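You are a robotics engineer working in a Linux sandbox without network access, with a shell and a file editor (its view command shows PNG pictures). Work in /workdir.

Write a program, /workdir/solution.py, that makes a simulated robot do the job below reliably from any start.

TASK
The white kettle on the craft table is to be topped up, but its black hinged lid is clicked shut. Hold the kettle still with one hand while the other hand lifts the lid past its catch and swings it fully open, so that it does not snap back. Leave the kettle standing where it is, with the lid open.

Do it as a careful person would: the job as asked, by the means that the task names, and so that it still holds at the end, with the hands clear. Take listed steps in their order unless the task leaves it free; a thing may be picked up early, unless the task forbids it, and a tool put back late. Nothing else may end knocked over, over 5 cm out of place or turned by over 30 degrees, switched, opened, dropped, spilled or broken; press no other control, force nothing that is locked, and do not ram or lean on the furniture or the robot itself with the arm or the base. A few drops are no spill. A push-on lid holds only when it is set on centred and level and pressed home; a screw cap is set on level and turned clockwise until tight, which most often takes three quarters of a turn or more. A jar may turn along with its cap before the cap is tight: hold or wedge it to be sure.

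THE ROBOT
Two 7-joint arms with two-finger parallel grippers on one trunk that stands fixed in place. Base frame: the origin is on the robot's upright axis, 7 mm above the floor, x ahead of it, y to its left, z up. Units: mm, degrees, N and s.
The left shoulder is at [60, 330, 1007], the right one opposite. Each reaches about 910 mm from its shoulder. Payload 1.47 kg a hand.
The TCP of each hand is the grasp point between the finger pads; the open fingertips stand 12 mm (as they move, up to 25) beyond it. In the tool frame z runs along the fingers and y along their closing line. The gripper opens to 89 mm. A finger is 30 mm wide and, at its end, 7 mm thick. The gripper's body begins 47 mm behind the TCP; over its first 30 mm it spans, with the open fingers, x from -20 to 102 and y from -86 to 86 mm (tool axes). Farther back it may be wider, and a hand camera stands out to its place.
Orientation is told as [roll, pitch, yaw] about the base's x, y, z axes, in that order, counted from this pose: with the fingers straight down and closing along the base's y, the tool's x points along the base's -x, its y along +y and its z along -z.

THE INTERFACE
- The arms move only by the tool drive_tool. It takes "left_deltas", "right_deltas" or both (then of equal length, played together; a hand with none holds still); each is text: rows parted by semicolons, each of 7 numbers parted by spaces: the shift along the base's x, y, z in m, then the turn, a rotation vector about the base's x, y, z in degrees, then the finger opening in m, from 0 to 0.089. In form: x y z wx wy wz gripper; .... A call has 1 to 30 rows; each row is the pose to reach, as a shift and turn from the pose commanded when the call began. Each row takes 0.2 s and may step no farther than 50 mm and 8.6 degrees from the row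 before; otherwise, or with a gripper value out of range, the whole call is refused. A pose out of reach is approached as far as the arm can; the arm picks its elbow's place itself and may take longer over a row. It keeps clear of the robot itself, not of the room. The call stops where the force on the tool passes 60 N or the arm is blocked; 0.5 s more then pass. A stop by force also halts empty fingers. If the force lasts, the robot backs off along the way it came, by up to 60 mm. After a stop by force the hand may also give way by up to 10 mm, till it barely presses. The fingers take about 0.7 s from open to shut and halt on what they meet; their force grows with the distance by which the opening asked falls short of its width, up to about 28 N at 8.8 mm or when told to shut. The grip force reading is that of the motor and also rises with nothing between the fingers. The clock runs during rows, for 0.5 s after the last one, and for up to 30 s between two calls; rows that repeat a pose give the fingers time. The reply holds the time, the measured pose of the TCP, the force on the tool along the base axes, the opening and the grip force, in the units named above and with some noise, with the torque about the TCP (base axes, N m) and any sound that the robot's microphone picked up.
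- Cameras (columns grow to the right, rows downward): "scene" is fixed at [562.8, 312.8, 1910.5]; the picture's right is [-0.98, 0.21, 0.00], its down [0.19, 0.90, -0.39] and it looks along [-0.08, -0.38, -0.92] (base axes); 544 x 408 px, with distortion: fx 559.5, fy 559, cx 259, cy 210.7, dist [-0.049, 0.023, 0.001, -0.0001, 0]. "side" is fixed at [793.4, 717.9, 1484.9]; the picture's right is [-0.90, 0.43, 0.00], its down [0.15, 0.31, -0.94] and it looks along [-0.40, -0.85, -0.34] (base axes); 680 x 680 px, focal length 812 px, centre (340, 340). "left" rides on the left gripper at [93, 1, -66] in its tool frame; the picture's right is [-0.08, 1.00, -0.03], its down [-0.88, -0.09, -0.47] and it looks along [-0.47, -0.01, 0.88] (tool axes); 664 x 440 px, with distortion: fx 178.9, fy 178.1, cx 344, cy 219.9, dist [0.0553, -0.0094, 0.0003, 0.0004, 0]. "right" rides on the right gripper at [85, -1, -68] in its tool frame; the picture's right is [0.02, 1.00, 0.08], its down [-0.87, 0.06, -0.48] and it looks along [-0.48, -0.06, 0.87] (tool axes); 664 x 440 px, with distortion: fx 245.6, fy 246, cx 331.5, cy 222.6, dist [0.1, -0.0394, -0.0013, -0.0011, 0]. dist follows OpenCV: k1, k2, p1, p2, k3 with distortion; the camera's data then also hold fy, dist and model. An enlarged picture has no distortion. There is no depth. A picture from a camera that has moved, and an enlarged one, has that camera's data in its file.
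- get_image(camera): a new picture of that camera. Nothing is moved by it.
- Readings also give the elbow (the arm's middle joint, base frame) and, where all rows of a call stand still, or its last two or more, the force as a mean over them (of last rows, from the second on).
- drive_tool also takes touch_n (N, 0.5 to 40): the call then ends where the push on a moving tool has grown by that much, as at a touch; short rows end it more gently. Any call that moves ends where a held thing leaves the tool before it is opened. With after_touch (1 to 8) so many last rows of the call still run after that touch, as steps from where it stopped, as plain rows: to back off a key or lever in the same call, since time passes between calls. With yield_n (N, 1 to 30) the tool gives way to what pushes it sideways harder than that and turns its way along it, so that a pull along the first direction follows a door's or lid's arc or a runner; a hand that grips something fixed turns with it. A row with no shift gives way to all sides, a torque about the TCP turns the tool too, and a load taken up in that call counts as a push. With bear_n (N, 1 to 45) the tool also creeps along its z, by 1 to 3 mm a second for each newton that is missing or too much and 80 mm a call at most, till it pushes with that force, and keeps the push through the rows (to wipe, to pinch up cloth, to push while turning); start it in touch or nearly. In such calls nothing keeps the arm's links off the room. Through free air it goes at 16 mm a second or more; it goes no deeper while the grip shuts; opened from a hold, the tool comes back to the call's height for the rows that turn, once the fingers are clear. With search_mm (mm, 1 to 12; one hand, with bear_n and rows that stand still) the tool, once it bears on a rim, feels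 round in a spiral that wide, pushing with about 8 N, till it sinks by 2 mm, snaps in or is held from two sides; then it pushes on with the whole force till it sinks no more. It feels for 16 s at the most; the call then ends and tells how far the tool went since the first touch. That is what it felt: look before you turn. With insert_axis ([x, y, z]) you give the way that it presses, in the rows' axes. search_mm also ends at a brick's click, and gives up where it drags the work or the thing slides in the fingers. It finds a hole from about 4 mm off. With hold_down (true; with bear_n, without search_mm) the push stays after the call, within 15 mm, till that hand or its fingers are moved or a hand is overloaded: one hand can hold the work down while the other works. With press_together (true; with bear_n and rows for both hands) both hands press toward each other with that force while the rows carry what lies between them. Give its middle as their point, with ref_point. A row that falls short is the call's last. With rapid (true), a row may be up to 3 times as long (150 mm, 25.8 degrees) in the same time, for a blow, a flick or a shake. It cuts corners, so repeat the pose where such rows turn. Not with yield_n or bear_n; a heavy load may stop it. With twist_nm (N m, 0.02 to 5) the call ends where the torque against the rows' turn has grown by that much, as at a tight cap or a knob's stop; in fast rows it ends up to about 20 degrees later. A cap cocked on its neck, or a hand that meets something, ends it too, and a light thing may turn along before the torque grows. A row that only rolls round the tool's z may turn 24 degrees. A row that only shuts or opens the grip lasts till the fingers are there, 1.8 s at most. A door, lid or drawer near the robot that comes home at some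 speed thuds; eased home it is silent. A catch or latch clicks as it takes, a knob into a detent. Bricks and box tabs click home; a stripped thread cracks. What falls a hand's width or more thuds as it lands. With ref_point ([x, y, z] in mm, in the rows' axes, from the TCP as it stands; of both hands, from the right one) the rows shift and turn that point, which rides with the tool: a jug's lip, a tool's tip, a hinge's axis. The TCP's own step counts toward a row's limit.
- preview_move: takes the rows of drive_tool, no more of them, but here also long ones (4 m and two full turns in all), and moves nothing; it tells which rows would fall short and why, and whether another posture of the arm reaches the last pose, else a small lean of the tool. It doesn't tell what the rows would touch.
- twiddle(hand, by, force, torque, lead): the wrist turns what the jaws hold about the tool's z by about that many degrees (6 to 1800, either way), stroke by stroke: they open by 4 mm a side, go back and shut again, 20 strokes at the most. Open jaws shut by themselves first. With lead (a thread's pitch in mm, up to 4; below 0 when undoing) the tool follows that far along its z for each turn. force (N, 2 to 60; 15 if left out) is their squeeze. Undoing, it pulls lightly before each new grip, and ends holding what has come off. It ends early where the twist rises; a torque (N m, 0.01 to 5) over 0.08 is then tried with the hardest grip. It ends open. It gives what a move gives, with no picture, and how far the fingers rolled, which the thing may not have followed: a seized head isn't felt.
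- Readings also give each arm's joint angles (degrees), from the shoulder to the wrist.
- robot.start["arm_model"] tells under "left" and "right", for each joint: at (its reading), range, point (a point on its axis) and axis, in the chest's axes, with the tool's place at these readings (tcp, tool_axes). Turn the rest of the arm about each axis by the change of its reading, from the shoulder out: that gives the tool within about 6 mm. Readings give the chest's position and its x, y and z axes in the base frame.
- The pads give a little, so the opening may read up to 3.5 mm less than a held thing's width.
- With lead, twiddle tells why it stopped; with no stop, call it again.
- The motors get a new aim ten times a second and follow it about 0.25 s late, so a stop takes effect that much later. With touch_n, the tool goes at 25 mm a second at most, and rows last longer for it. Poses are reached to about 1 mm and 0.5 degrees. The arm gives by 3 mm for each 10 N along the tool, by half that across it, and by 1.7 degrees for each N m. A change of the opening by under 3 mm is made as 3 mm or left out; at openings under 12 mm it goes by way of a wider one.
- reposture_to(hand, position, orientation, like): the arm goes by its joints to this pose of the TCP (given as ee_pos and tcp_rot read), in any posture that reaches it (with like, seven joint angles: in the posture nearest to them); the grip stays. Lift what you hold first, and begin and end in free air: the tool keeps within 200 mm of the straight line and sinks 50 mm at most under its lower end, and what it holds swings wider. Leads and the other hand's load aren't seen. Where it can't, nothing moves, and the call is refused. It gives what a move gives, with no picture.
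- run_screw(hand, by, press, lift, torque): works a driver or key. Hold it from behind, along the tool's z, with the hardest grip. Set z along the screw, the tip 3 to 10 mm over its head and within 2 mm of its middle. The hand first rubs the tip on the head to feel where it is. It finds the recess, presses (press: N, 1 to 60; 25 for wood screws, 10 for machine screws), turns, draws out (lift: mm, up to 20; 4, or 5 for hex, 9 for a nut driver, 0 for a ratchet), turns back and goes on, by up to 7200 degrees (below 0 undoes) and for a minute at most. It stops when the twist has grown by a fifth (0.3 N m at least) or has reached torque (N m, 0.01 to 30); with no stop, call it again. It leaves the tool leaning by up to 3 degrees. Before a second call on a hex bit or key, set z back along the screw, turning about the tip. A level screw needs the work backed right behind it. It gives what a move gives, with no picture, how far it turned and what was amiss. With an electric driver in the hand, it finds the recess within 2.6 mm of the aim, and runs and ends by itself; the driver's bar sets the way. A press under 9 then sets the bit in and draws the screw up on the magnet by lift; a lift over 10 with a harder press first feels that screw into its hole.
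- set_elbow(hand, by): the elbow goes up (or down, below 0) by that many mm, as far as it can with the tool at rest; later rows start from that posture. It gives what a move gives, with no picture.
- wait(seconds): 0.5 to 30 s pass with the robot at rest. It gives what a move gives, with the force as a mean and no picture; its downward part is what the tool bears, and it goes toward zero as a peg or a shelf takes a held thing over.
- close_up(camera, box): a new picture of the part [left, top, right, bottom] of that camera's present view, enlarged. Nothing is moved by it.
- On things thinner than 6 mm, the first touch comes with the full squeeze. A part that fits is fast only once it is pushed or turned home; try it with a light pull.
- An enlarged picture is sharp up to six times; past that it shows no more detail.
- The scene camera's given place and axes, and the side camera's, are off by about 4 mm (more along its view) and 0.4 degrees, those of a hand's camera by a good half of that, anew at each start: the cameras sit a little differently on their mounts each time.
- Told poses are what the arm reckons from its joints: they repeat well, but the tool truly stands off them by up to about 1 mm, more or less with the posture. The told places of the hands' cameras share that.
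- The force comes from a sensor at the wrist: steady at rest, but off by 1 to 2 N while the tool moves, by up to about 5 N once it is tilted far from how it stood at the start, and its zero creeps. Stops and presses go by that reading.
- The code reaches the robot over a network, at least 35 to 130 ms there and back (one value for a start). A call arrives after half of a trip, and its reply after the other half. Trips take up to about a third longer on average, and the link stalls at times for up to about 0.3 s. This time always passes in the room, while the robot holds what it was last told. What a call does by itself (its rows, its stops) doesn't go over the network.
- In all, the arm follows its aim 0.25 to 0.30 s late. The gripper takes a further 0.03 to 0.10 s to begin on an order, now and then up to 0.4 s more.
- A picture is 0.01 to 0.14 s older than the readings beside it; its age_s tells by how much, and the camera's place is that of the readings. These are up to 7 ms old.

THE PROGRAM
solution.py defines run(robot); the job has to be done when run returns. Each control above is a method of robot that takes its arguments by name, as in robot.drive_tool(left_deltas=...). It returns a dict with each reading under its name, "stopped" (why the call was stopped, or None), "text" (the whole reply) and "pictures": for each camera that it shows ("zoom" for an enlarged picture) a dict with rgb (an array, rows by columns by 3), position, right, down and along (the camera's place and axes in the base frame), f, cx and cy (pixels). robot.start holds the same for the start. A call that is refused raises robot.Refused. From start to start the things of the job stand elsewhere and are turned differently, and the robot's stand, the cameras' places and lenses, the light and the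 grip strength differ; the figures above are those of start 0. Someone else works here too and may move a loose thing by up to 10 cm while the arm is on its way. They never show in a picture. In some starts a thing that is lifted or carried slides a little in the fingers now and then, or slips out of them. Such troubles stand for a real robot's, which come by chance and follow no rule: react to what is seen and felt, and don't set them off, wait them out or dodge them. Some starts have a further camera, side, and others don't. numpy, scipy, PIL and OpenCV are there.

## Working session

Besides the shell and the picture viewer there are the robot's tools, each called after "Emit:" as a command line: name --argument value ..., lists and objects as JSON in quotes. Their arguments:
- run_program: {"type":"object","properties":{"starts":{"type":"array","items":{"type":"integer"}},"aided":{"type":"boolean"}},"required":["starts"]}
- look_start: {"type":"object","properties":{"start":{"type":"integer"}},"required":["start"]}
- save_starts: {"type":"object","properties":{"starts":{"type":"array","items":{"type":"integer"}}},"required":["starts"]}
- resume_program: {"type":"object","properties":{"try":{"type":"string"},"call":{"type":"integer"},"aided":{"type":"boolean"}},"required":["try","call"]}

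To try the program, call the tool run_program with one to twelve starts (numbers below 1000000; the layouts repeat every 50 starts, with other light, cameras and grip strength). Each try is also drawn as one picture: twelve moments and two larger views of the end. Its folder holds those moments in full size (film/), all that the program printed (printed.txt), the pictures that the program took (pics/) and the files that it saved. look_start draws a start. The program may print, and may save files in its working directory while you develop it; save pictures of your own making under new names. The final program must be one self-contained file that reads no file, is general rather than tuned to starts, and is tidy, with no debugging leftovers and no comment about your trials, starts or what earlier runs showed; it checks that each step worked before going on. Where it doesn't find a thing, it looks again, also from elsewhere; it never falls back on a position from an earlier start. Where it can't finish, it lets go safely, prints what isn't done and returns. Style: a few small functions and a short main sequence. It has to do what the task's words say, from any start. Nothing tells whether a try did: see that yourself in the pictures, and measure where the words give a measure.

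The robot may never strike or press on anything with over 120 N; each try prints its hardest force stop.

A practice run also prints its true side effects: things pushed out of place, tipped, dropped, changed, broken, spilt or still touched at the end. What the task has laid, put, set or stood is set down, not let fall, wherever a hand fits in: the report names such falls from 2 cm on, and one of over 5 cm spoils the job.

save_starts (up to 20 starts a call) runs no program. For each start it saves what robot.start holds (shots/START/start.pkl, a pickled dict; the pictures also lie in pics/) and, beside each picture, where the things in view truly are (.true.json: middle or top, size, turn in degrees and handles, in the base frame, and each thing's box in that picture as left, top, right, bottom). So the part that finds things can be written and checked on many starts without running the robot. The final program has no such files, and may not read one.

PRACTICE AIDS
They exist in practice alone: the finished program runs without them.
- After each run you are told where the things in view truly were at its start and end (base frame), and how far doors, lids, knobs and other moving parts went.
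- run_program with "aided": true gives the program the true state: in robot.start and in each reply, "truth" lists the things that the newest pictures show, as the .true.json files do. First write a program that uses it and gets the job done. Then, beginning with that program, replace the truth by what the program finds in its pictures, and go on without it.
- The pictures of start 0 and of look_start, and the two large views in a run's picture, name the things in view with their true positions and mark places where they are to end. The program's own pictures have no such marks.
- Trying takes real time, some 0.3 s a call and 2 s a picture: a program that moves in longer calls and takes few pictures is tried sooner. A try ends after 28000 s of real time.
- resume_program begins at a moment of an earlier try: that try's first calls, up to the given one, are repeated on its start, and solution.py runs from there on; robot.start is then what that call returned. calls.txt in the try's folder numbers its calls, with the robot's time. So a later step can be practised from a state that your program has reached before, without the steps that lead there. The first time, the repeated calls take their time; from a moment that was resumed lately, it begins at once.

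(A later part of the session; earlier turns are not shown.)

```bash
cd /workdir; cat > solution.py <<'E'
import numpy as np, pickle
from scipy.spatial.transform import Rotation as Rot
R0=np.diag([-1.,1,-1])
def proj(p,X):
    d=np.asarray(X,float)-p['position']; z=d@p['along']
    return np.array([p['cx']+p['f']*(d@p['right'])/z, p['cy']+p['f']*(d@p['down'])/z]), p['f']/z
def zoom(robot,cam,X,half):
    p=robot.start['pictures'][cam]
    c,k=proj(p,X); h=half*k; H,W=p['rgb'].shape[:2]
    box=[int(max(0,c[0]-h)),int(max(0,c[1]-h)),int(min(W,c[0]+h)),int(min(H,c[1]+h))]
    return robot.close_up(camera=cam,box=box)['pictures']['zoom']
def rpy(R): return Rot.from_matrix(R@R0).as_euler('xyz',degrees=True).tolist()
def pose(r,h): return np.array(r[h+'_ee_pos']), Rot.from_euler('xyz',r[h+'_tcp_rot'],degrees=True).as_matrix()@R0
def go(robot,r,h,P,R,g):
    p,Q=pose(r,h); d=(np.array(P)-p); w=Rot.from_matrix(R@Q.T).as_rotvec(degrees=True)
    n=int(max(np.linalg.norm(d)/40,np.linalg.norm(w)/8))+1
    rows=';'.join(' '.join(f'{x:.5f}' for x in [*(d*k/n/1000),*(w*k/n),g]) for k in range(1,n+1))
    r=robot.drive_tool(**{h+'_deltas':rows}); print(n,r['text']); return r
def run(robot):
    side=robot.start['pictures']['side']
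    P=np.array([560,200,1330.])
    out=[]; r=robot.start
    v=P+[0,0,60]-side['position']; v/=np.linalg.norm(v)
    r_=np.cross(v,[0,0,1]); r_/=np.linalg.norm(r_); d=np.cross(v,r_)
    for name,R in (('y',np.c_[np.cross(-v,d),-v,d]),('x',np.c_[-v,np.cross(d,-v),d])):
        r=go(robot,r,'left',P,R,0.089)
        for g in (0.089,0.05,0.024,0.0):
            r=robot.drive_tool(left_deltas=f'0 0 0 0 0 0 {g}')
            print(r['t'],r['left_width'],r['left_grasp_force'],list(r['pictures']))
            out.append((name,g,pose(r,'left'),zoom(robot,'side',P-d*70,130)))
    print(robot.preview_move(left_deltas='0.6 0 0 0 0 0 0.05'))
    print(robot.preview_move(left_deltas='0.1 0 0 0 0 0 0.05'))
    r=go(robot,r,'left',[650,150,1330],R0,0.089)
    r2=robot.get_image(camera='left'); print(r2['text'],list(r2))
    a=robot.close_up(camera='left',box=[140,100,540,366])['pictures']['zoom']
    r=go(robot,r,'right',[650,-300,1330],R0,0.089)
    b=robot.close_up(camera='right',box=[100,80,600,413])['pictures']['zoom']
    pickle.dump((out,a,b),open('z.pkl','wb'))
E
```

```text
(no output)
```

Emit:
run_program --starts '[0]' --aided true

```text
start 0: the program ran to its end; ended at 17 s after 25 calls; force stops 0; side effects: none; picture: runs/005_start0/film.png
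truly, at the start (base frame, mm): kettle middle [618.0, 120.0, 998.0], turned 6.0 degrees; kettle lid middle [589.0, 118.0, 1104.0], turned to -0.0 degrees (shut 0.0, open 82.0)
truly, at the end (base frame, mm): kettle middle [618.0, 120.0, 998.0], turned 6.0 degrees; kettle lid middle [589.0, 118.0, 1104.0], turned to -0.0 degrees (shut 0.0, open 82.0)
truly, parts that move: kettle lid turns from 0 (shut) to 82 (open) degrees: -0 at the start, -0 to -0 on the way, -0 at the end
e axes)', 'left hand would fall short': 'row 1 (row 1: joint 7 at its end (1 is at the shoulder); short by 99.0 mm and 0.0 degrees; no clear posture reaches the last pose from here; it does with the tool turned by [15.0, -26.0, -2.0] degrees about the base axes)', 'truth': [{'name': 'kettle', 'centre': [618.0, 120.0, 998.0], 'size': [230.0, 164.0, 206.0], 'yaw': 6.0, 'tilt': 0, 'foot_top_z': [896.0, 1101.0], 'handles': [[716.0, 131.0, 1014.0]]}, {'name': 'kettle lid', 'centre': [589.0, 118.0, 1104.0], 'handles': [[572.0, 115.0, 1129.0]], 'moves': 'turns', 'axis': [-0.11, 0.99, 0.0], 'pivot': [650.0, 124.0, 1104.0], 'now': -0.0, 'shut_open': [0.0, 82.0]}], 'pictures': {}}
6 t: 14.1
left_ee_pos: [460.3, 214.2, 1313.4]
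left_tcp_rot: [5.5, -0.4, -15.0]
left_contact_force: [0.0, 0.3, 0.1]
left_ft_torque: [-0.04, 0.01, 0.0]
left_width: 88.8
left_grasp_force: 0.1
left_joint angles: [11.8, 23.3, 26.3, 20.8, -23.0, 137.4, -175.7]
left_elbow: [210.9, 275.0, 1257.0]
left hand out of reach, approached as far as the arm can: row 1 (row 1: joint 7 at its end (1 is at the shoulder); short by 33.0 mm and 2.0 degrees)
right_ee_pos: [306.3, -94.9, 1294.5]
right_tcp_rot: [0.0, 0.0, 0.0]
right_contact_force: [-0.3, 0.1, 0.1]
right_ft_torque: [0.0, -0.04, -0.01]
right_width: 88.8
right_grasp_force: 0.0
right_joint angles: [38.8, -9.2, 3.9, 69.6, 0.7, 119.6, -137.0]
right_elbow: [60.9, -324.1, 1305.0]
left joints allow a turn about the tool's z of: [0.0, -360.0]
chest position: [0.2, 0.0, 1006.8]
chest axes: [[1.0, 0.0, 0.0], [0.0, 1.0, -0.0001], [0.0, 0.0001, 1.0]]
taken ['stopped', 'text', 'taken', 'truth', 'pictures']
11 t: 16.6
left_ee_pos: [460.3, 214.2, 1313.5]
left_tcp_rot: [5.5, -0.4, -15.0]
left_contact_force: [0.2, 0.2, 0.3]
left_ft_torque: [-0.03, 0.02, -0.01]
left_width: 88.8
left_grasp_force: 0.1
left_joint angles: [12.0, 23.6, 26.3, 20.3, -23.3, 137.6, -175.8]
left_elbow: [212.0, 274.0, 1257.1]
right_ee_pos: [454.8, -184.3, 1309.8]
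right_tcp_rot: [0.0, 0.0, 0.0]
right_contact_force: [-0.1, -0.3, 0.1]
right_ft_torque: [0.04, -0.02, 0.01]
right_width: 88.8
right_grasp_force: 0.0
right_joint angles: [22.8, 23.1, -7.6, 20.9, 4.3, 136.1, -161.1]
right_elbow: [213.0, -273.0, 1256.0]
right hand out of reach, approached as far as the arm can: row 5 (row 5: the arm is stretched; short by 8.0 mm and 0.0 degrees)
right joints allow a turn about the tool's z of: [340.0, -10.0]
chest position: [0.2, -0.1, 1006.8]
chest axes: [[1.0, 0.0, 0.0], [0.0, 1.0, 0.0], [0.0, 0.0, 1.0]]
```

```bash
cd /workdir; grep -v -E "right_|chest|torque|contact" runs/005_start0/printed.txt | cut -c1-600 | head -60; cat runs/005_start0/calls.txt | cut -c1-150; cat > t.py <<'E'
import pickle,numpy as np,cv2
from PIL import Image
out,a,b=pickle.load(open('runs/005_start0/z.pkl','rb'))
def proj(p,X):
    d=np.asarray(X,float)-p['position']; z=d@p['along']
    return (int(p['cx']+p['f']*(d@p['right'])/z), int(p['cy']+p['f']*(d@p['down'])/z))
M=Image.new('RGB',(500*4,500*2))
for j,(n,g,(P,R),p) in enumerate(out):
    im=(255*(p['rgb']/255)**0.6).astype(np.uint8).copy()
    ax=R[:,0] if n=='y' else R[:,1]
    print(n,g,P,R.round(2).tolist())
    for s in range(-100,101,20):
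        for z in range(-200,41,20):
            cv2.circle(im,proj(p,P+ax*s+R[:,2]*z),2,(255,0,0) if s==0 or z==0 else (0,255,0),-1)
    M.paste(Image.fromarray(im).resize((500,500),Image.LANCZOS),(500*(j%4),500*(j//4)))
M.save('t.png')
Image.fromarray(np.hstack([a['rgb'],b['rgb']])).save('t2.png')
E
python t.py
```

```text
7 t: 2.6
left_ee_pos: [458.7, 214.2, 1315.8]
left_tcp_rot: [5.4, -0.7, -14.4]
left_width: 88.8
left_grasp_force: 0.0
left_joint angles: [13.4, 21.9, 19.3, 22.4, -18.2, 136.3, -176.1]
left_elbow: [207.0, 277.0, 1260.0]
left hand out of reach, approached as far as the arm can: row 5 (row 5: joint 7 at its end (1 is at the shoulder); short by 32.0 mm and 3.0 degrees)
left joints allow a turn about the tool's z of: [0.0, -360.0]
3.4 88.8 0.1 []
4.8 50.0 0.1 []
5.9 24.0 0.1 []
7.1 0.0 22.8 []
13 t: 8.0
left_ee_pos: [459.6, 214.3, 1314.3]
left_tcp_rot: [5.4, -0.4, -15.3]
left_width: 80.8
left_grasp_force: 0.1
left_joint angles: [13.0, 24.0, 24.7, 19.2, -22.7, 138.1, -176.5]
left_elbow: [213.0, 272.1, 1255.1]
left hand out of reach, approached as far as the arm can: row 1 (row 1: joint 7 at its end (1 is at the shoulder); short by 8.0 mm and 7.0 degrees)
left joints allow a turn about the tool's z of: [0.0, -360.0]
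8.8 88.8 0.1 []
10.1 49.6 0.1 []
11.3 23.6 0.0 []
12.4 0.0 22.5 []
{'stopped': None, 'text': 'left hand would fall short: row 1 (row 1: joint 7 at its end (1 is at the shoulder); short by 599.0 mm and 0.0 degrees; no clear posture reaches the last pose from here)', 'left hand would fall short': 'row 1 (row 1: joint 7 at its end (1 is at the shoulder); short by 599.0 mm and 0.0 degrees; no clear posture reaches the last pose from here)', 'truth': [{'name': 'kettle', 'centre': [618.0, 120.0, 998.0], 'size': [230.0, 164.0, 206.0], 'yaw': 6.0, 'tilt': 0, 'foot_top_z': [896.0, 1101.0], 'handles': [[716.0, 131.0, 1014.0]]}, {'name': 'kettle lid', 'centre': [589.0, 
{'stopped': None, 'text': 'left hand would fall short: row 1 (row 1: joint 7 at its end (1 is at the shoulder); short by 99.0 mm and 0.0 degrees; no clear posture reaches the last pose from here; it does with the tool turned by [15.0, -26.0, -2.0] degrees about the base axes)', 'left hand would fall short': 'row 1 (row 1: joint 7 at its end (1 is at the shoulder); short by 99.0 mm and 0.0 degrees; no clear posture reaches the last pose from here; it does with the tool turned by [15.0, -26.0, -2.0] degrees about the base axes)', 'truth': [{'name': 'kettle', 'centre': [618.0, 120.0, 998.0], 'siz
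6 t: 14.1
left_ee_pos: [460.3, 214.2, 1313.4]
left_tcp_rot: [5.5, -0.4, -15.0]
left_width: 88.8
left_grasp_force: 0.1
left_joint angles: [11.8, 23.3, 26.3, 20.8, -23.0, 137.4, -175.7]
left_elbow: [210.9, 275.0, 1257.0]
left hand out of reach, approached as far as the arm can: row 1 (row 1: joint 7 at its end (1 is at the shoulder); short by 33.0 mm and 2.0 degrees)
left joints allow a turn about the tool's z of: [0.0, -360.0]
taken ['stopped', 'text', 'taken', 'truth', 'pictures']
11 t: 16.6
left_ee_pos: [460.3, 214.2, 1313.5]
left_tcp_rot: [5.5, -0.4, -15.0]
left_width: 88.8
left_grasp_force: 0.1
left_joint angles: [12.0, 23.6, 26.3, 20.3, -23.3, 137.6, -175.8]
left_elbow: [212.0, 274.0, 1257.1]
right hand out of reach, approached as far as the arm can: row 5 (row 5: the arm is stretched; short by 8.0 mm and 0.0 degrees)
right joints allow a turn about the tool's z of: [340.0, -10.0]
1 2.6 s drive_tool
2 3.4 s drive_tool
3 3.5 s close_up
4 4.8 s drive_tool
5 4.9 s close_up
6 5.9 s drive_tool
7 6.0 s close_up
8 7.1 s drive_tool
9 7.2 s close_up
10 8.0 s drive_tool
11 8.8 s drive_tool
12 8.9 s close_up
13 10.1 s drive_tool
14 10.2 s close_up
15 11.3 s drive_tool
16 11.4 s close_up
17 12.4 s drive_tool
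18 12.5 s close_up
19 12.6 s preview_move
20 12.7 s preview_move
21 14.1 s drive_tool
22 14.2 s get_image
23 14.3 s close_up
24 16.6 s drive_tool
25 16.8 s close_up
y 0.089 [ 458.6  214.  1315.6] [[-0.97, 0.25, 0.03], [0.25, 0.96, 0.09], [-0.01, 0.09, -1.0]]
y 0.05 [ 458.6  214.  1315.6] [[-0.97, 0.25, 0.03], [0.25, 0.96, 0.09], [-0.01, 0.09, -1.0]]
y 0.024 [ 458.6  214.  1315.6] [[-0.97, 0.25, 0.03], [0.25, 0.96, 0.09], [-0.01, 0.09, -1.0]]
y 0.0 [ 458.6  214.  1315.6] [[-0.97, 0.25, 0.03], [0.25, 0.96, 0.09], [-0.01, 0.09, -1.0]]
x 0.089 [ 459.4  214.5 1314.7] [[-0.96, 0.26, 0.03], [0.26, 0.96, 0.09], [-0.01, 0.09, -1.0]]
x 0.05 [ 459.4  214.5 1314.7] [[-0.96, 0.26, 0.03], [0.26, 0.96, 0.09], [-0.01, 0.09, -1.0]]
x 0.024 [ 459.4  214.5 1314.7] [[-0.96, 0.26, 0.03], [0.26, 0.96, 0.09], [-0.01, 0.09, -1.0]]
x 0.0 [ 459.4  214.5 1314.7] [[-0.96, 0.26, 0.03], [0.26, 0.96, 0.09], [-0.01, 0.09, -1.0]]
```

View /workdir/t.png

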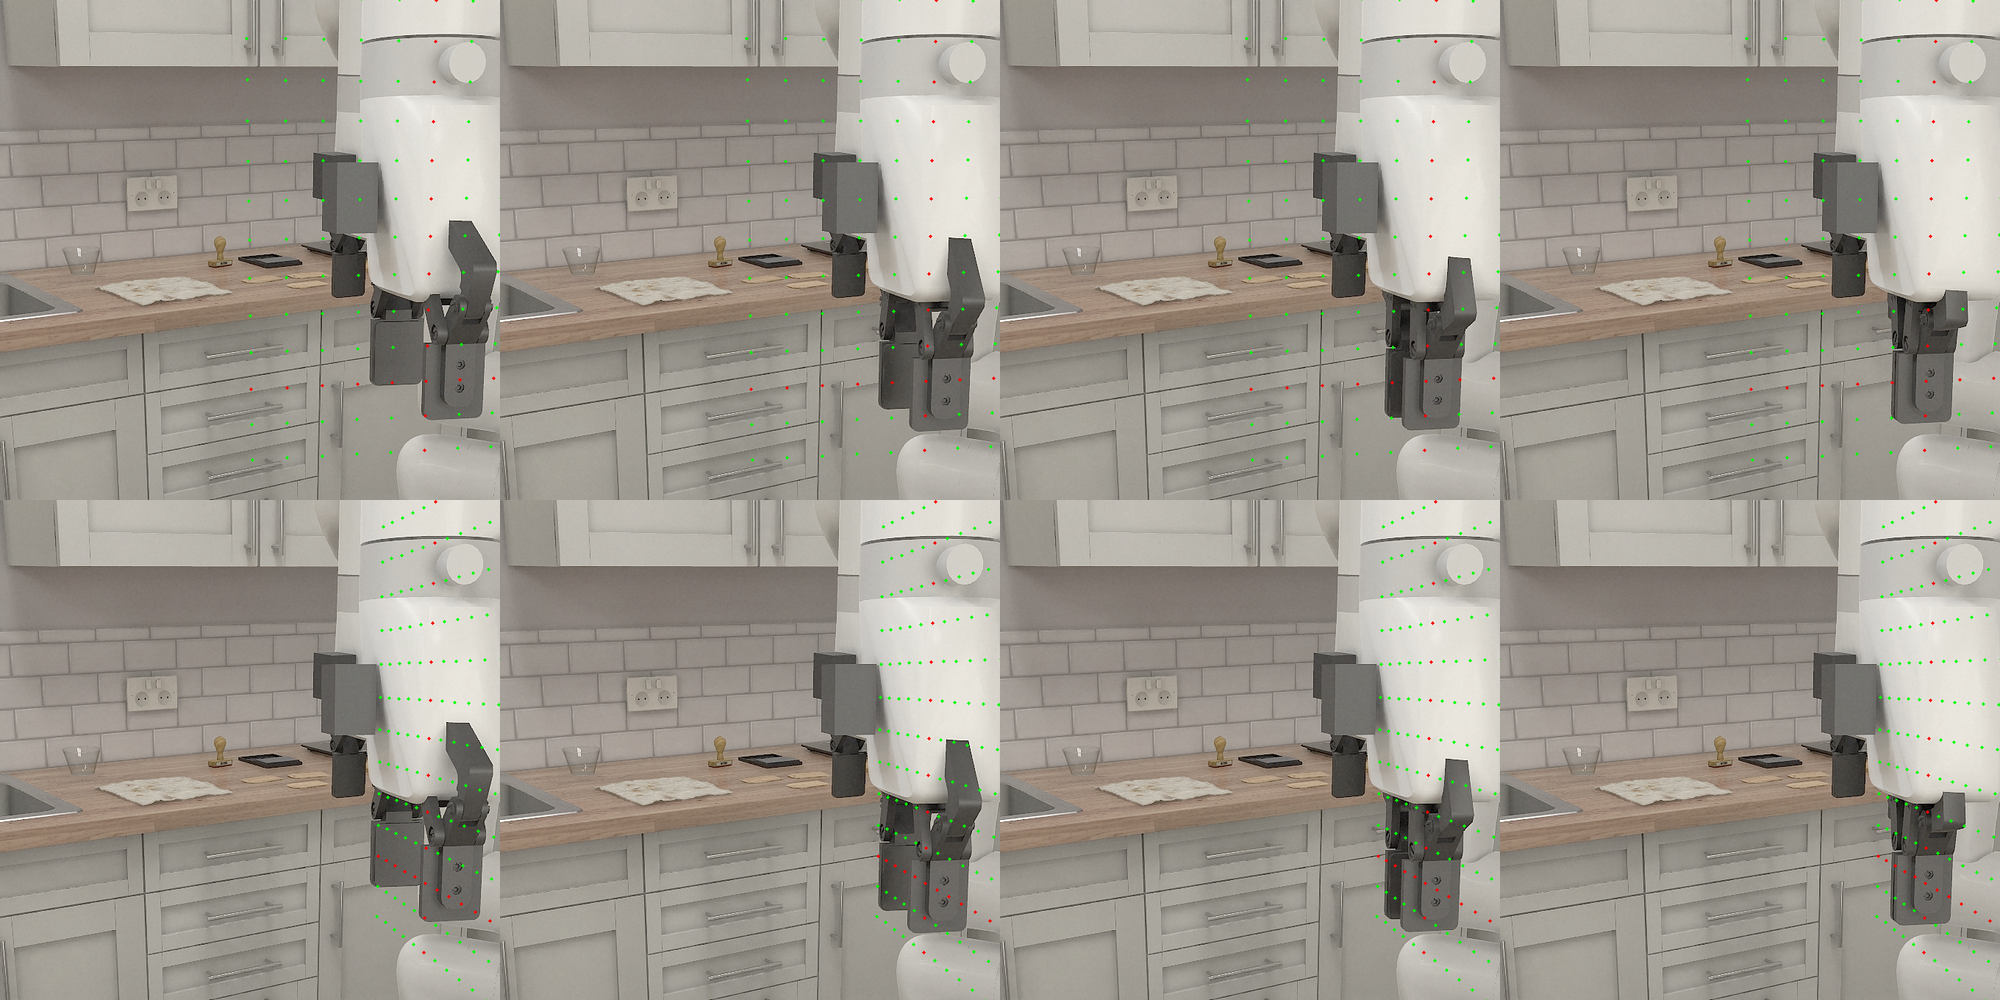

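View /workdir/t2.png

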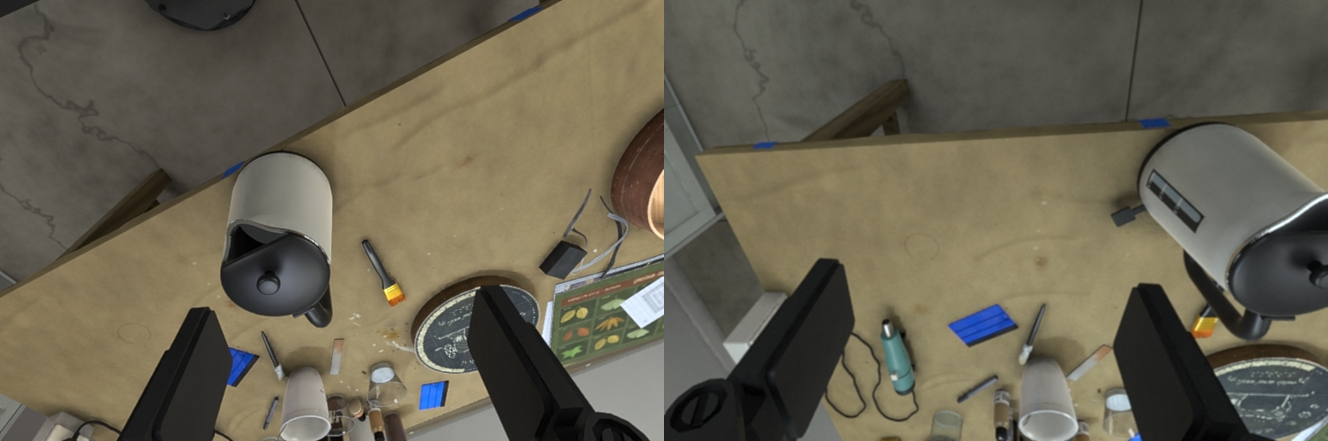

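```bash
cd /workdir; mkdir -p dev; cat > dev/base.py <<'E'
import numpy as np, pickle
from scipy.spatial.transform import Rotation as Rot
R0=np.diag([-1.,1,-1]); UP=np.array([0,0,1.])
np.set_printoptions(precision=1,suppress=True,linewidth=200)
def unit(v): return v/np.linalg.norm(v,axis=-1,keepdims=True)
def turn(axis,deg): return Rot.from_rotvec(np.multiply.outer(deg,np.asarray(axis,float)),degrees=True).as_matrix()
def rpy(R): return Rot.from_matrix(R@R0).as_euler('xyz',degrees=True).tolist()
def aim(az,el):
    return turn([0,0,1],az)@turn([0,1,0],el)@np.array([[0,0,1.],[0,-1,0],[1,0,0]])
class Arm:
    def __init__(s,start,h):
        m=start['arm_model'][h]; c=np.array(start['chest position'])
        s.at=np.array(m['at']); s.lim=np.array(m['range']); s.pt=np.array(m['point'])+c; s.ax=unit(np.array(m['axis']))
        s.tcp=np.array(m['tcp'])+c; s.R=np.array(m['tool_axes']).T
    def fk(s,q):
        N=len(q); R=np.tile(np.eye(3),(N,1,1)); t=np.zeros((N,3)); P=[];A=[]
        for j in range(7):
            p=R@s.pt[j]+t; P.append(p); A.append(R@s.ax[j])
            R=R@turn(s.ax[j],q[:,j]-s.at[j]); t=p-R@s.pt[j]
        return R@s.tcp+t,R@s.R,np.stack(P,1),np.stack(A,1)
    def ik(s,p,R,q,n=60):
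        q=q.copy()
        for _ in range(n):
            t,Q,P,A=s.fk(q)
            e=np.c_[(p-t)/300,Rot.from_matrix(R@Q.transpose(0,2,1)).as_rotvec()]
            Jt=np.concatenate([np.cross(A,t[:,None]-P)/300,A],2)
            d=(Jt@np.linalg.solve(Jt.transpose(0,2,1)@Jt+0.003*np.eye(6),e[...,None]))[...,0]
            d=np.degrees(d); d*=np.minimum(1,20/np.abs(d).max(1,keepdims=True).clip(1e-9))
            q=np.clip(q+d,s.lim[:,0]+8,s.lim[:,1]-8)
        return q,np.linalg.norm(e,axis=1)*300
class Bot:
    def __init__(s,robot):
        s.r=robot; s.s=robot.start; s.arm={h:Arm(robot.start,h) for h in('left','right')}; s.g={'left':89,'right':89}
        s.cmd={h:s.pose(h) for h in s.arm}
    def pose(s,h): return np.array(s.s[h+'_ee_pos']), Rot.from_euler('xyz',s.s[h+'_tcp_rot'],degrees=True).as_matrix()@R0
    def note(s,tag):
        r=s.s
        extra=[l for l in r['text'].split('\n') if not l.startswith(('t:','left_','right_','chest','left joints','right joints'))]
        print(tag,r['t'],'|',*[f"{h[0]} F{r[h+'_contact_force']} T{r[h+'_ft_torque']} w{r[h+'_width']} g{r[h+'_grasp_force']} e{s.pose(h)[0]-s.cmd[h][0]} |" for h in s.arm],r['stopped'] or '',*extra)
    def jump(s,h,p,R):
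        q,e=s.arm[h].ik(np.array([p]),R[None],np.array([[0,0,0,90,0,30,0.]]))
        s.s=s.r.reposture_to(hand=h,position=list(map(float,p)),orientation=rpy(R),like=q[0].tolist())
        s.cmd[h]=(np.array(p),R)
        print('jump',h,q,e,s.s[h+'_joint angles'])
    def path(s,h,poses,g=None,tag='',**kw):
        if g is not None: s.g[h]=g
        p0,Q0=s.cmd[h]; p,Q=p0,Q0; rows=[]
        for P,R in poses:
            d=P-p; w=Rot.from_matrix(R@Q.T).as_rotvec(degrees=True)
            n=int(max(np.linalg.norm(d)/20,np.linalg.norm(w)/6))+1
            for k in range(1,n+1):
                Rk=turn(w,k/n)@Q
                rows.append([*((p+d*k/n-p0)/1000),*Rot.from_matrix(Rk@Q0.T).as_rotvec(degrees=True),s.g[h]/1000])
            p,Q=P,R
        s.s=s.r.drive_tool(**{h+'_deltas':';'.join(' '.join(f'{x:.5f}' for x in r) for r in rows)},**kw)
        s.cmd[h]=(p,Q) if not s.s['stopped'] and 'out of reach' not in s.s['text'] else s.pose(h)
        s.note(tag)
    def truth(s,cam='side'):
        T={t['name']:t for t in s.r.get_image(camera=cam)['truth']}
        k=T.get('kettle',{});l=T.get('kettle lid',{})
        print('   TRUTH',k.get('centre'),k.get('yaw'),k.get('tilt'),'lid',l.get('now'),l.get('handles'))
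        return T
def frame(T):
    k=T['kettle'];l=T['kettle lid']
    d=np.array(k['handles'][0])-l['handles'][0]; yaw=np.degrees(np.arctan2(d[1],d[0]))
    return np.array([*l['centre'][:2],k['foot_top_z'][0]]),yaw,sum(k['size'])/600
E
cat > dev/e1.py <<'E'
def run(robot):
    b=Bot(robot); T={t['name']:t for t in robot.start['truth']}
    o,yaw,s=frame(T); K=turn(UP,yaw)
    H=np.array(T['kettle']['handles'][0])+[0,0,10]; N=np.array(T['kettle lid']['handles'][0]); V=np.array(T['kettle lid']['pivot'])
    Rh=aim(-55,10); Rn=aim(yaw-80,30)
    b.jump('left',H-Rh[:,2]*130+[0,0,100],Rh); b.jump('right',N-Rn[:,2]*120,Rn)
    T=b.truth()
    H=np.array(T['kettle']['handles'][0])+[0,0,10]; N=np.array(T['kettle lid']['handles'][0]); V=np.array(T['kettle lid']['pivot'])
    b.path('left',[(H-Rh[:,2]*100,Rh),(H-Rh[:,2]*5,Rh)],60,'at handle')
    b.path('left',[b.cmd['left']],0,'shut')
    P=N-Rn[:,2]*12+UP*6
    at=lambda a:(V+turn(K[:,1],a)@(P-V),turn(K[:,1],a)@Rn)
    b.path('right',[at(0)],50,'at knob')
    b.path('right',[at(0)],0,'shut'); b.truth()
    for a in (1,2,3,4,5,6,8,10,12,15): 
        b.path('right',[at(a)]*3,None,f'a{a}')
        if a in(3,6,10,15): b.truth()
    last=15
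    for nxt in (30,45,60,None):
        b.path('right',[at(last)],45,'open'); robot.wait(seconds=3); T=b.truth()
        now=T['kettle lid']['now']
        b.path('right',[at(a) for a in np.linspace(last,now,6)],45,'back')
        b.path('right',[at(now)],0,'shut')
        if nxt is None: break
        b.path('right',[at(a) for a in np.linspace(now,nxt,12)]+[at(nxt)]*2,None,f'a{nxt}'); b.truth(); last=nxt
E
cat dev/base.py dev/e1.py > solution.py
```

```text
(no output)
```

Emit:
run_program --starts '[17]' --aided true

```text
start 17: the program ran to its end; ended at 70 s after 48 calls; force stops 0; side effects: kettle lid is still touched; kettle is still touched; picture: runs/006_start17/film.png
truly, at the start (base frame, mm): kettle middle [581.0, -20.0, 887.0], turned 94.0 degrees; kettle lid middle [582.0, -46.0, 979.0], turned to -0.0 degrees (shut 0.0, open 82.0)
truly, at the end (base frame, mm): kettle middle [581.0, -20.0, 887.0], turned 94.0 degrees; kettle lid middle [583.0, -45.0, 983.0], turned to 2.9 degrees (shut 0.0, open 82.0); kettle switch middle [667.0, 8.0, 817.0], turned to 0.0 degrees (shut 0.0, open 14.0); wide flat glue brush middle [755.0, 121.0, 802.0], turned 70.0 degrees; dark blue felt squeegee middle [803.0, -217.0, 799.0], turned -100.0 degrees; paint stir stick middle [920.0, -84.0, 798.0], turned -118.0 degrees; round paint brush middle [874.0, -170.0, 803.0], turned -13.0 degrees; steel teaspoon middle [979.0, -174.0, 862.0], turned -80.0 degrees
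truly, parts that move: kettle lid turns from 0 (shut) to 82 (open) degrees: -0 at the start, -0 to 59.3 on the way, 2.9 at the end; kettle switch turns from 0 (shut) to 14 (open) degrees: -0 at the start, -0 to -0 on the way, 0 at the end
, 0.01] w44.8 g0.1 e[ 0.  -0.1  0.4] | 
shut 34.4 | l F[0.9, -1.1, 0.0] T[0.34, -0.61, 0.01] w21.3 g27.7 e[0.3 0.1 0.3] | r F[-0.5, 0.4, 1.0] T[0.11, 0.02, -0.03] w21.7 g27.3 e[-0.5  0.4  0.6] | 
a30 37.8 | l F[-0.1, -1.1, 0.0] T[0.47, -0.23, 0.09] w21.3 g27.9 e[0.3 0.1 0.3] | r F[-0.1, 1.5, -0.1] T[0.2, -0.18, -0.26] w21.7 g27.9 e[-0.4  0.1 -0. ] | 
   TRUTH [581.0, -20.0, 887.0] 94.0 0 lid 29.3 [[583.0, -41.0, 1032.0]]
open 38.9 | l F[0.7, -0.3, -0.1] T[0.33, -0.47, -0.08] w21.3 g27.8 e[0.4 0.2 0.3] | r F[-0.1, -0.1, 0.1] T[0.08, 0.02, -0.01] w44.8 g0.0 e[-0.4 -0.  -0. ] | 
   TRUTH [581.0, -20.0, 887.0] 94.0 0 lid 3.1 [[584.0, -58.0, 1005.0]]
back 44.4 | l F[-0.1, 0.2, -0.1] T[0.25, -0.48, -0.07] w21.3 g27.7 e[0.4 0.3 0.3] | r F[-0.3, -0.1, 0.0] T[0.07, -0.01, 0.01] w44.8 g0.1 e[-0.7  0.8 -0.1] | 
shut 45.6 | l F[0.1, -0.5, -0.1] T[0.28, -0.41, -0.11] w21.3 g27.7 e[0.2 0.2 0.3] | r F[-1.0, 0.6, 2.0] T[0.19, -0.11, 0.03] w21.7 g27.8 e[-0.5  0.8  0.5] | 
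a45 49.0 | l F[0.1, -0.4, 0.0] T[0.43, -0.27, -0.05] w21.3 g28.1 e[0.3 0.2 0.3] | r F[-0.8, 0.6, 1.3] T[0.19, 0.03, -0.12] w21.7 g28.0 e[-0.3 -0.1  0.2] | 
   TRUTH [581.0, -20.0, 887.0] 94.0 0 lid 44.4 [[582.0, -25.0, 1043.0]]
open 50.3 | l F[1.0, -0.3, 0.0] T[0.38, -0.47, -0.09] w21.3 g27.4 e[0.4 0.3 0.3] | r F[-0.2, -0.1, -0.1] T[0.08, 0.0, -0.02] w44.8 g0.0 e[-0.3  0.   0.2] | 
   TRUTH [581.0, -19.0, 887.0] 94.0 0 lid 3.1 [[584.0, -58.0, 1005.0]]
back 56.7 | l F[1.0, -0.1, 0.0] T[0.35, -0.53, -0.03] w21.3 g28.0 e[0.5 0.3 0.3] | r F[-0.5, 0.0, 0.1] T[0.05, -0.02, -0.01] w44.8 g0.1 e[-0.5  0.6  0.1] | 
shut 57.7 | l F[0.6, -0.8, 0.2] T[0.5, -0.5, 0.18] w21.3 g28.0 e[0.3 0.2 0.4] | r F[-0.7, 1.6, 0.5] T[0.11, -0.01, -0.15] w21.7 g27.6 e[-0.2  0.9  0.6] | 
a60 61.1 | l F[0.0, -0.3, 0.0] T[0.36, -0.54, -0.09] w21.3 g28.0 e[0.3 0.2 0.2] | r F[0.2, 0.0, 0.7] T[0.08, 0.15, -0.05] w21.7 g27.9 e[-0.4 -0.3  0.3] | 
   TRUTH [580.0, -19.0, 887.0] 94.0 0 lid 59.3 [[580.0, -8.0, 1050.0]]
open 62.7 | l F[0.4, 0.0, 0.0] T[0.29, -0.47, -0.09] w21.3 g28.0 e[0.5 0.3 0.2] | r F[-0.2, -0.3, 0.0] T[0.09, 0.01, -0.02] w44.8 g0.1 e[-0.3 -0.2  0.2] | 
   TRUTH [581.0, -19.0, 887.0] 94.0 0 lid 3.1 [[584.0, -58.0, 1005.0]]
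back 69.1 | l F[0.4, 0.2, 0.1] T[0.32, -0.51, -0.02] w21.3 g28.0 e[0.4 0.4 0.2] | r F[-0.3, -0.1, 0.1] T[0.06, 0.0, 0.0] w44.8 g0.1 e[-0.4 -0.2 -0.2] | 
shut 70.3 | l F[0.9, -1.0, -0.1] T[0.44, -0.46, 0.05] w21.3 g27.7 e[0.3 0.2 0.2] | r F[-1.6, 0.0, 2.9] T[0.23, 0.12, 0.01] w21.7 g27.8 e[-0.4  0.8  0.6] |
```

```bash
cd /workdir; head -26 runs/006_start17/printed.txt | cut -c1-260
```

```text
jump left [[  70.4  -40.9  -59.7  148.5   98.5   23.2 -143.5]] [0.] [67.0, -37.5, -57.8, 148.8, 99.7, 27.2, -143.2]
jump right [[-12.2 -32.2  41.7 154.3 -11.9  -7.5  35. ]] [0.] [-11.7, -32.1, 42.9, 154.5, -4.0, -7.5, 28.4]
   TRUTH [581.0, -20.0, 887.0] 94.0 0 lid -0.0 [[584.0, -61.0, 1001.0]]
at handle 10.0 | l F[-0.1, 0.2, -0.4] T[-0.03, -0.03, -0.02] w59.8 g0.2 e[ 0.2  0.3 -0.2] | r F[-0.3, 0.0, -0.1] T[0.05, -0.03, -0.01] w88.9 g0.1 e[-0.1 -0.4  0.4] | 
shut 11.2 | l F[-0.4, 0.5, 0.1] T[-0.01, -0.36, -0.25] w21.7 g28.3 e[ 0.3 -0.2  0.3] | r F[-0.4, 0.0, 0.0] T[0.05, -0.02, -0.01] w88.9 g0.1 e[-0.2 -0.4  0.3] | 
at knob 13.1 | l F[-0.5, 0.0, 0.0] T[0.17, -0.26, -0.13] w21.7 g28.3 e[ 0.1 -0.1  0.3] | r F[-0.5, -0.1, -0.2] T[0.06, -0.05, -0.02] w50.0 g0.0 e[-0.2  0.8 -0.1] | 
shut 14.3 | l F[0.1, 0.0, -0.2] T[0.52, -0.35, 0.13] w21.3 g27.5 e[ 0.1 -0.1  0.3] | r F[0.0, 1.0, 1.4] T[-0.01, -0.18, -0.28] w21.7 g27.6 e[-0.5  0.4  0.6] | 
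   TRUTH [581.0, -20.0, 887.0] 94.0 0 lid 0.0 [[583.0, -60.0, 1001.0]]
a1 15.6 | l F[0.3, 0.2, 0.0] T[0.29, -0.69, -0.28] w21.3 g27.9 e[ 0.2 -0.   0.2] | r F[0.6, 1.3, -1.3] T[0.47, 0.17, 0.22] w21.7 g28.3 e[-0.4  0.3 -0.2] | 
a2 16.8 | l F[-0.6, -1.0, 0.0] T[0.61, -0.36, 0.05] w21.3 g28.1 e[ 0.2 -0.1  0.4] | r F[-0.7, 1.9, 1.9] T[-0.03, -0.22, -0.26] w21.7 g28.4 e[-0.3  0.6  0.8] | 
a3 18.0 | l F[-0.2, -0.9, -0.1] T[0.41, -0.73, -0.22] w21.3 g28.5 e[ 0.1 -0.1  0.3] | r F[-0.3, 1.2, 2.1] T[0.13, 0.08, 0.17] w21.7 g27.9 e[-0.5  0.4  0.1] | 
   TRUTH [581.0, -20.0, 887.0] 94.0 0 lid 2.8 [[583.0, -59.0, 1005.0]]
a4 19.2 | l F[-0.3, -1.5, -0.1] T[0.39, -0.62, -0.05] w21.3 g27.6 e[ 0.1 -0.1  0.3] | r F[0.0, 1.8, 0.4] T[0.22, 0.06, -0.06] w21.7 g28.1 e[-0.5 -0.1  0. ] | 
a5 20.5 | l F[-0.1, -0.9, 0.0] T[0.36, -0.73, -0.37] w21.3 g27.6 e[ 0.2 -0.   0.3] | r F[-0.2, 0.9, 1.2] T[0.25, 0.15, 0.33] w21.7 g28.0 e[-0.4  0.3  0.3] | 
a6 21.7 | l F[0.2, -1.4, -0.1] T[0.36, -0.71, -0.16] w21.3 g27.6 e[ 0.2 -0.   0.3] | r F[-0.2, 1.3, 0.4] T[0.2, 0.18, 0.11] w21.7 g28.1 e[-0.2  0.2  0.1] | 
   TRUTH [581.0, -20.0, 887.0] 94.0 0 lid 5.7 [[583.0, -58.0, 1008.0]]
a8 23.0 | l F[-0.5, -1.6, 0.1] T[0.51, -0.31, 0.14] w21.3 g27.6 e[ 0.2 -0.   0.3] | r F[0.1, 1.9, 0.3] T[0.21, -0.1, -0.34] w21.7 g28.5 e[-0.4  0.3  0.3] | 
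a10 24.2 | l F[0.0, -1.5, 0.2] T[0.48, -0.37, -0.07] w21.3 g28.3 e[ 0.3 -0.   0.3] | r F[0.1, 1.4, 0.7] T[0.24, -0.13, -0.08] w21.7 g27.8 e[-0.2  0.5  0.1] | 
   TRUTH [581.0, -20.0, 887.0] 94.0 0 lid 9.7 [[583.0, -55.0, 1013.0]]
a12 25.5 | l F[1.0, -0.3, 0.3] T[0.3, -0.71, -0.38] w21.3 g27.8 e[0.5 0.2 0.3] | r F[-0.9, 0.4, 0.8] T[0.18, 0.18, 0.42] w21.7 g28.2 e[-0.1  0.3 -0.4] | 
a15 26.7 | l F[-0.4, -1.2, 0.2] T[0.44, -0.44, -0.14] w21.3 g27.9 e[ 0.2 -0.1  0.3] | r F[0.3, 1.7, -0.5] T[0.19, -0.16, 0.05] w21.7 g28.6 e[-0.4  0.1  0.1] | 
   TRUTH [580.0, -20.0, 887.0] 94.0 0 lid 14.6 [[583.0, -53.0, 1018.0]]
open 27.8 | l F[0.7, -0.5, 0.2] T[0.35, -0.47, -0.09] w21.3 g28.3 e[0.5 0.2 0.3] | r F[-0.2, -0.2, 0.0] T[0.08, -0.02, -0.01] w44.8 g0.0 e[-0.4  0.   0.1] | 
   TRUTH [581.0, -20.0, 887.0] 94.0 0 lid 3.1 [[584.0, -59.0, 1005.0]]
back 33.2 | l F[0.7, -0.4, 0.0] T[0.38, -0.47, -0.02] w21.3 g28.0 e[0.4 0.2 0.3] | r F[-0.3, -0.2, 0.0] T[0.07, -0.01, 0.01] w44.8 g0.1 e[ 0.  -0.1  0.4] | 
shut 34.4 | l F[0.9, -1.1, 0.0] T[0.34, -0.61, 0.01] w21.3 g27.7 e[0.3 0.1 0.3] | r F[-0.5, 0.4, 1.0] T[0.11, 0.02, -0.03] w21.7 g27.3 e[-0.5  0.4  0.6] | 
```

View /workdir/runs/006_start17/film.png

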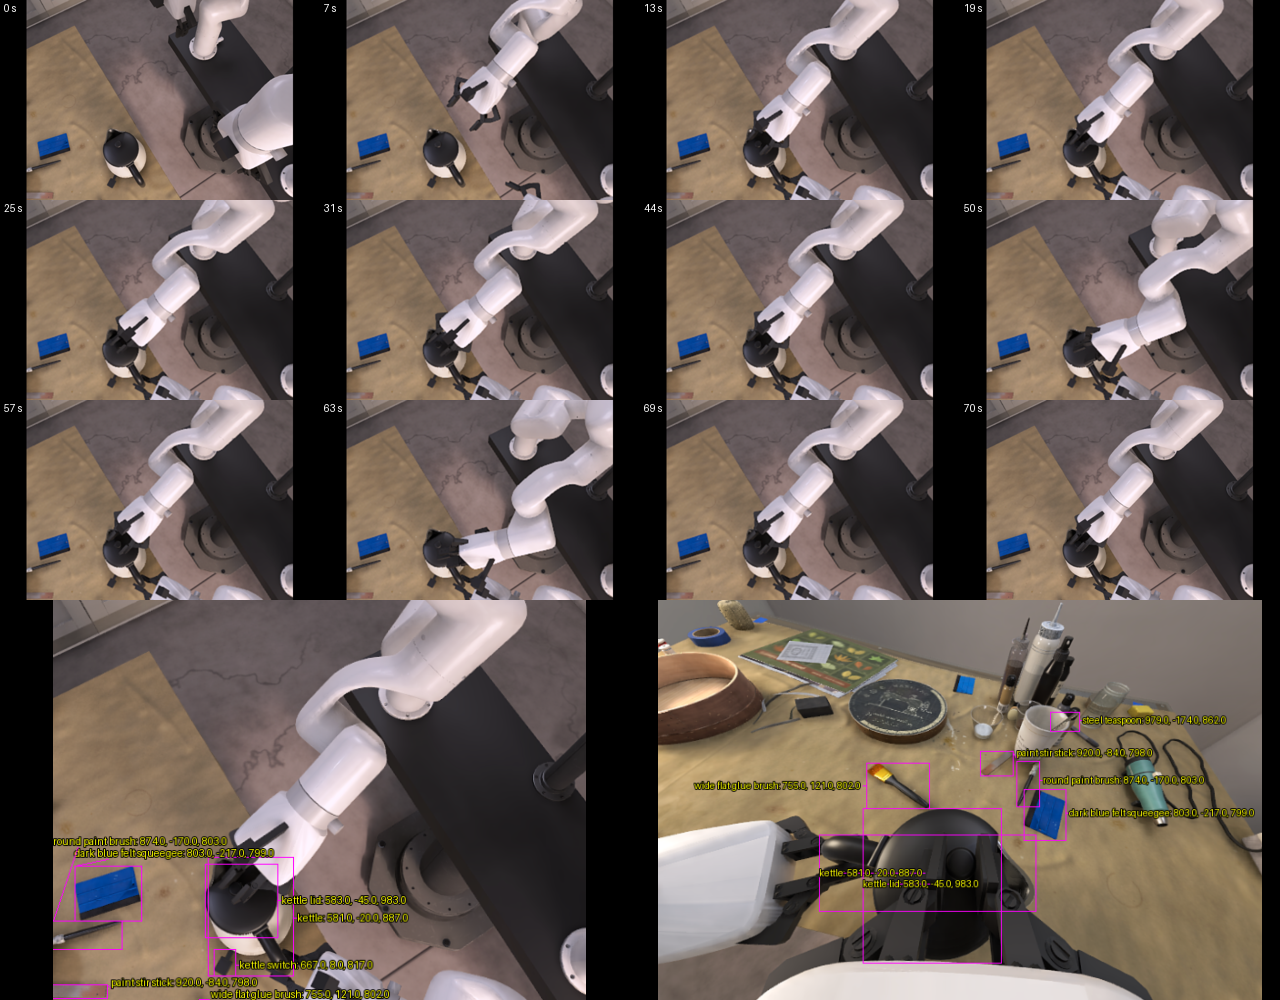

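```bash
cd /workdir; cat > dev/e2.py <<'E'
def run(robot):
    b=Bot(robot); T={t['name']:t for t in robot.start['truth']}
    o,yaw,s=frame(T); K=turn(UP,yaw)
    H=np.array(T['kettle']['handles'][0])+[0,0,0]; N=np.array(T['kettle lid']['handles'][0]); V=np.array(T['kettle lid']['pivot'])
    Rh=aim(-60,8); Rn=aim(yaw-60,15)
    b.jump('left',H-Rh[:,2]*130+[0,0,100],Rh); b.jump('right',N-Rn[:,2]*120+[0,0,60],Rn)
    T=b.truth()
    H=np.array(T['kettle']['handles'][0])+[0,0,0]; N=np.array(T['kettle lid']['handles'][0]); V=np.array(T['kettle lid']['pivot'])
    b.path('left',[(H-Rh[:,2]*100,Rh),(H-Rh[:,2]*5,Rh)],60,'at handle')
    b.path('left',[b.cmd['left']],0,'shut')
    P=N-Rn[:,2]*12+UP*7
    at=lambda a:(V+turn(K[:,1],a)@(P-V),turn(K[:,1],a)@Rn)
    b.path('right',[at(0)],50,'at knob')
    b.path('right',[at(0)],0,'shut'); b.truth()
    now=0
    for nxt in (65,70,74,78,82):
        b.path('right',[at(a) for a in np.linspace(now,nxt,20)]+[at(nxt)]*2,None,f'a{nxt}'); b.truth()
        b.path('right',[at(nxt)],45,'open'); robot.wait(seconds=3); T=b.truth()
        now=T['kettle lid']['now']
        b.path('right',[at(a) for a in np.linspace(nxt,now,14)],45,'back')
        b.path('right',[at(now)],0,'shut')
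    for a in (83,84,86,88,90):
        b.path('right',[at(a)]*4,None,f'a{a}'); b.truth()
    b.path('right',[at(82)]*2,None,f'a82')
    b.path('right',[at(82)],45,'open'); robot.wait(seconds=20); T=b.truth()
E
cat dev/base.py dev/e2.py > solution.py
```

```text
(no output)
```

Emit:
run_program --starts '[29]' --aided true

```text
start 29: the program ran to its end; ended at 128 s after 57 calls; force stops 0; side effects: kettle is still touched; picture: runs/007_start29/film.png
truly, at the start (base frame, mm): kettle middle [639.0, -49.0, 977.0], turned 90.0 degrees; kettle lid middle [638.0, -78.0, 1081.0], turned to -0.0 degrees (shut 0.0, open 82.0)
truly, at the end (base frame, mm): kettle middle [654.0, -52.0, 978.0], turned 97.0 degrees; kettle lid middle [657.0, -81.0, 1081.0], turned to -0.0 degrees (shut 0.0, open 82.0); kettle switch middle [749.0, -16.0, 899.0], turned to 0.0 degrees (shut 0.0, open 14.0); wide flat glue brush middle [821.0, 84.0, 883.0], turned -10.0 degrees; paint stir stick middle [972.0, -175.0, 878.0], turned -96.0 degrees
truly, parts that move: kettle lid turns from 0 (shut) to 82 (open) degrees: -0 at the start, -0 to 0.1 on the way, -0 at the end; kettle switch turns from 0 (shut) to 14 (open) degrees: -0 at the start, -0 to -0 on the way, 0 at the end
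5.2 g0.1 e[ 0.7 -0.4 -0. ] | 
shut 76.9 | l F[1.2, 1.0, -5.9] T[0.54, -0.3, 0.31] w23.6 g28.1 e[ 0.8  0.5 -0.9] | r F[-1.5, -0.2, 0.6] T[0.03, 0.0, 0.07] w0.0 g23.0 e[0.2 0.  0.1] | 
a82 82.0 | l F[0.2, -0.4, -7.0] T[0.42, -0.4, 0.11] w23.6 g28.2 e[ 0.4 -0.2 -1.3] | r F[0.2, -0.2, -0.3] T[0.05, -0.04, 0.03] w0.0 g22.5 e[ 0.1 -0.3  0.1] | 
   TRUTH [654.0, -53.0, 978.0] 97.0 1 lid -0.0 [[660.0, -98.0, 1106.0]]
open 83.3 | l F[0.0, -0.3, -6.9] T[0.43, -0.4, 0.12] w23.6 g27.9 e[ 0.4 -0.2 -1.3] | r F[0.3, -0.1, -0.3] T[0.04, -0.03, 0.01] w45.2 g0.1 e[ 0.3  0.4 -0.2] | 
   TRUTH [654.0, -53.0, 978.0] 97.0 1 lid -0.0 [[660.0, -98.0, 1106.0]]
back 93.1 | l F[-0.2, 0.0, -6.5] T[0.4, -0.4, 0.08] w23.6 g28.1 e[ 0.3  0.  -1.2] | r F[0.3, -0.5, -0.3] T[0.05, -0.04, 0.09] w45.2 g0.0 e[0.6 0.  0.2] | 
shut 94.3 | l F[0.8, 1.4, -5.8] T[0.54, -0.32, 0.33] w23.6 g28.2 e[ 0.6  1.  -1. ] | r F[-1.1, -0.4, 0.0] T[0.04, -0.01, 0.07] w0.0 g20.5 e[0.1 0.3 0.3] | 
a83 98.5 | l F[0.1, -0.7, -7.2] T[0.45, -0.41, 0.05] w23.6 g27.6 e[ 0.3 -0.1 -1.4] | r F[0.5, -0.2, -0.5] T[0.04, -0.05, 0.01] w0.0 g20.0 e[ 0.1 -0.2 -0. ] | 
   TRUTH [654.0, -52.0, 978.0] 97.0 0 lid -0.0 [[660.0, -98.0, 1105.0]]
a84 100.0 | l F[-0.1, -0.5, -7.0] T[0.47, -0.39, 0.05] w23.6 g27.9 e[ 0.3 -0.1 -1.4] | r F[0.7, -0.3, -0.6] T[0.05, -0.04, 0.02] w0.0 g20.5 e[ 0.1 -0.3 -0. ] | 
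   TRUTH [654.0, -52.0, 978.0] 97.0 0 lid -0.0 [[660.0, -98.0, 1105.0]]
a86 101.5 | l F[0.0, -0.4, -6.9] T[0.48, -0.4, 0.04] w23.6 g28.5 e[ 0.3 -0.1 -1.4] | r F[0.4, 0.0, -0.4] T[0.03, -0.05, -0.01] w0.0 g20.6 e[0.3 0.4 0.2] | 
   TRUTH [654.0, -52.0, 978.0] 97.0 0 lid -0.0 [[660.0, -98.0, 1105.0]]
a88 103.1 | l F[0.1, -0.4, -6.9] T[0.46, -0.38, 0.01] w23.6 g27.9 e[ 0.3 -0.1 -1.4] | r F[0.7, -0.2, -0.7] T[0.04, -0.06, 0.01] w0.0 g20.7 e[-0.1  0.2 -0. ] | 
   TRUTH [654.0, -52.0, 978.0] 97.0 0 lid -0.0 [[660.0, -98.0, 1105.0]]
a90 104.7 | l F[0.0, -0.5, -7.0] T[0.46, -0.4, 0.06] w23.6 g28.4 e[ 0.3 -0.1 -1.4] | r F[0.4, -0.3, -0.6] T[0.05, -0.07, 0.03] w0.0 g20.6 e[0.4 0.  0.3] | 
   TRUTH [654.0, -52.0, 978.0] 97.0 0 lid -0.0 [[660.0, -98.0, 1105.0]]
a82 106.1 | l F[0.0, -0.4, -6.9] T[0.47, -0.39, 0.05] w23.6 g27.7 e[ 0.3 -0.1 -1.4] | r F[0.3, -0.1, -0.6] T[0.03, -0.08, 0.02] w0.0 g20.7 e[-0.1 -0.  -0.2] | 
open 107.3 | l F[-0.1, -0.6, -7.0] T[0.46, -0.4, 0.09] w23.6 g27.5 e[ 0.3 -0.1 -1.4] | r F[0.5, -0.3, -0.3] T[0.06, -0.03, 0.03] w44.8 g0.0 e[ 0.2  0.1 -0.3] | 
   TRUTH [654.0, -52.0, 978.0] 97.0 0 lid -0.0 [[660.0, -98.0, 1106.0]]
```

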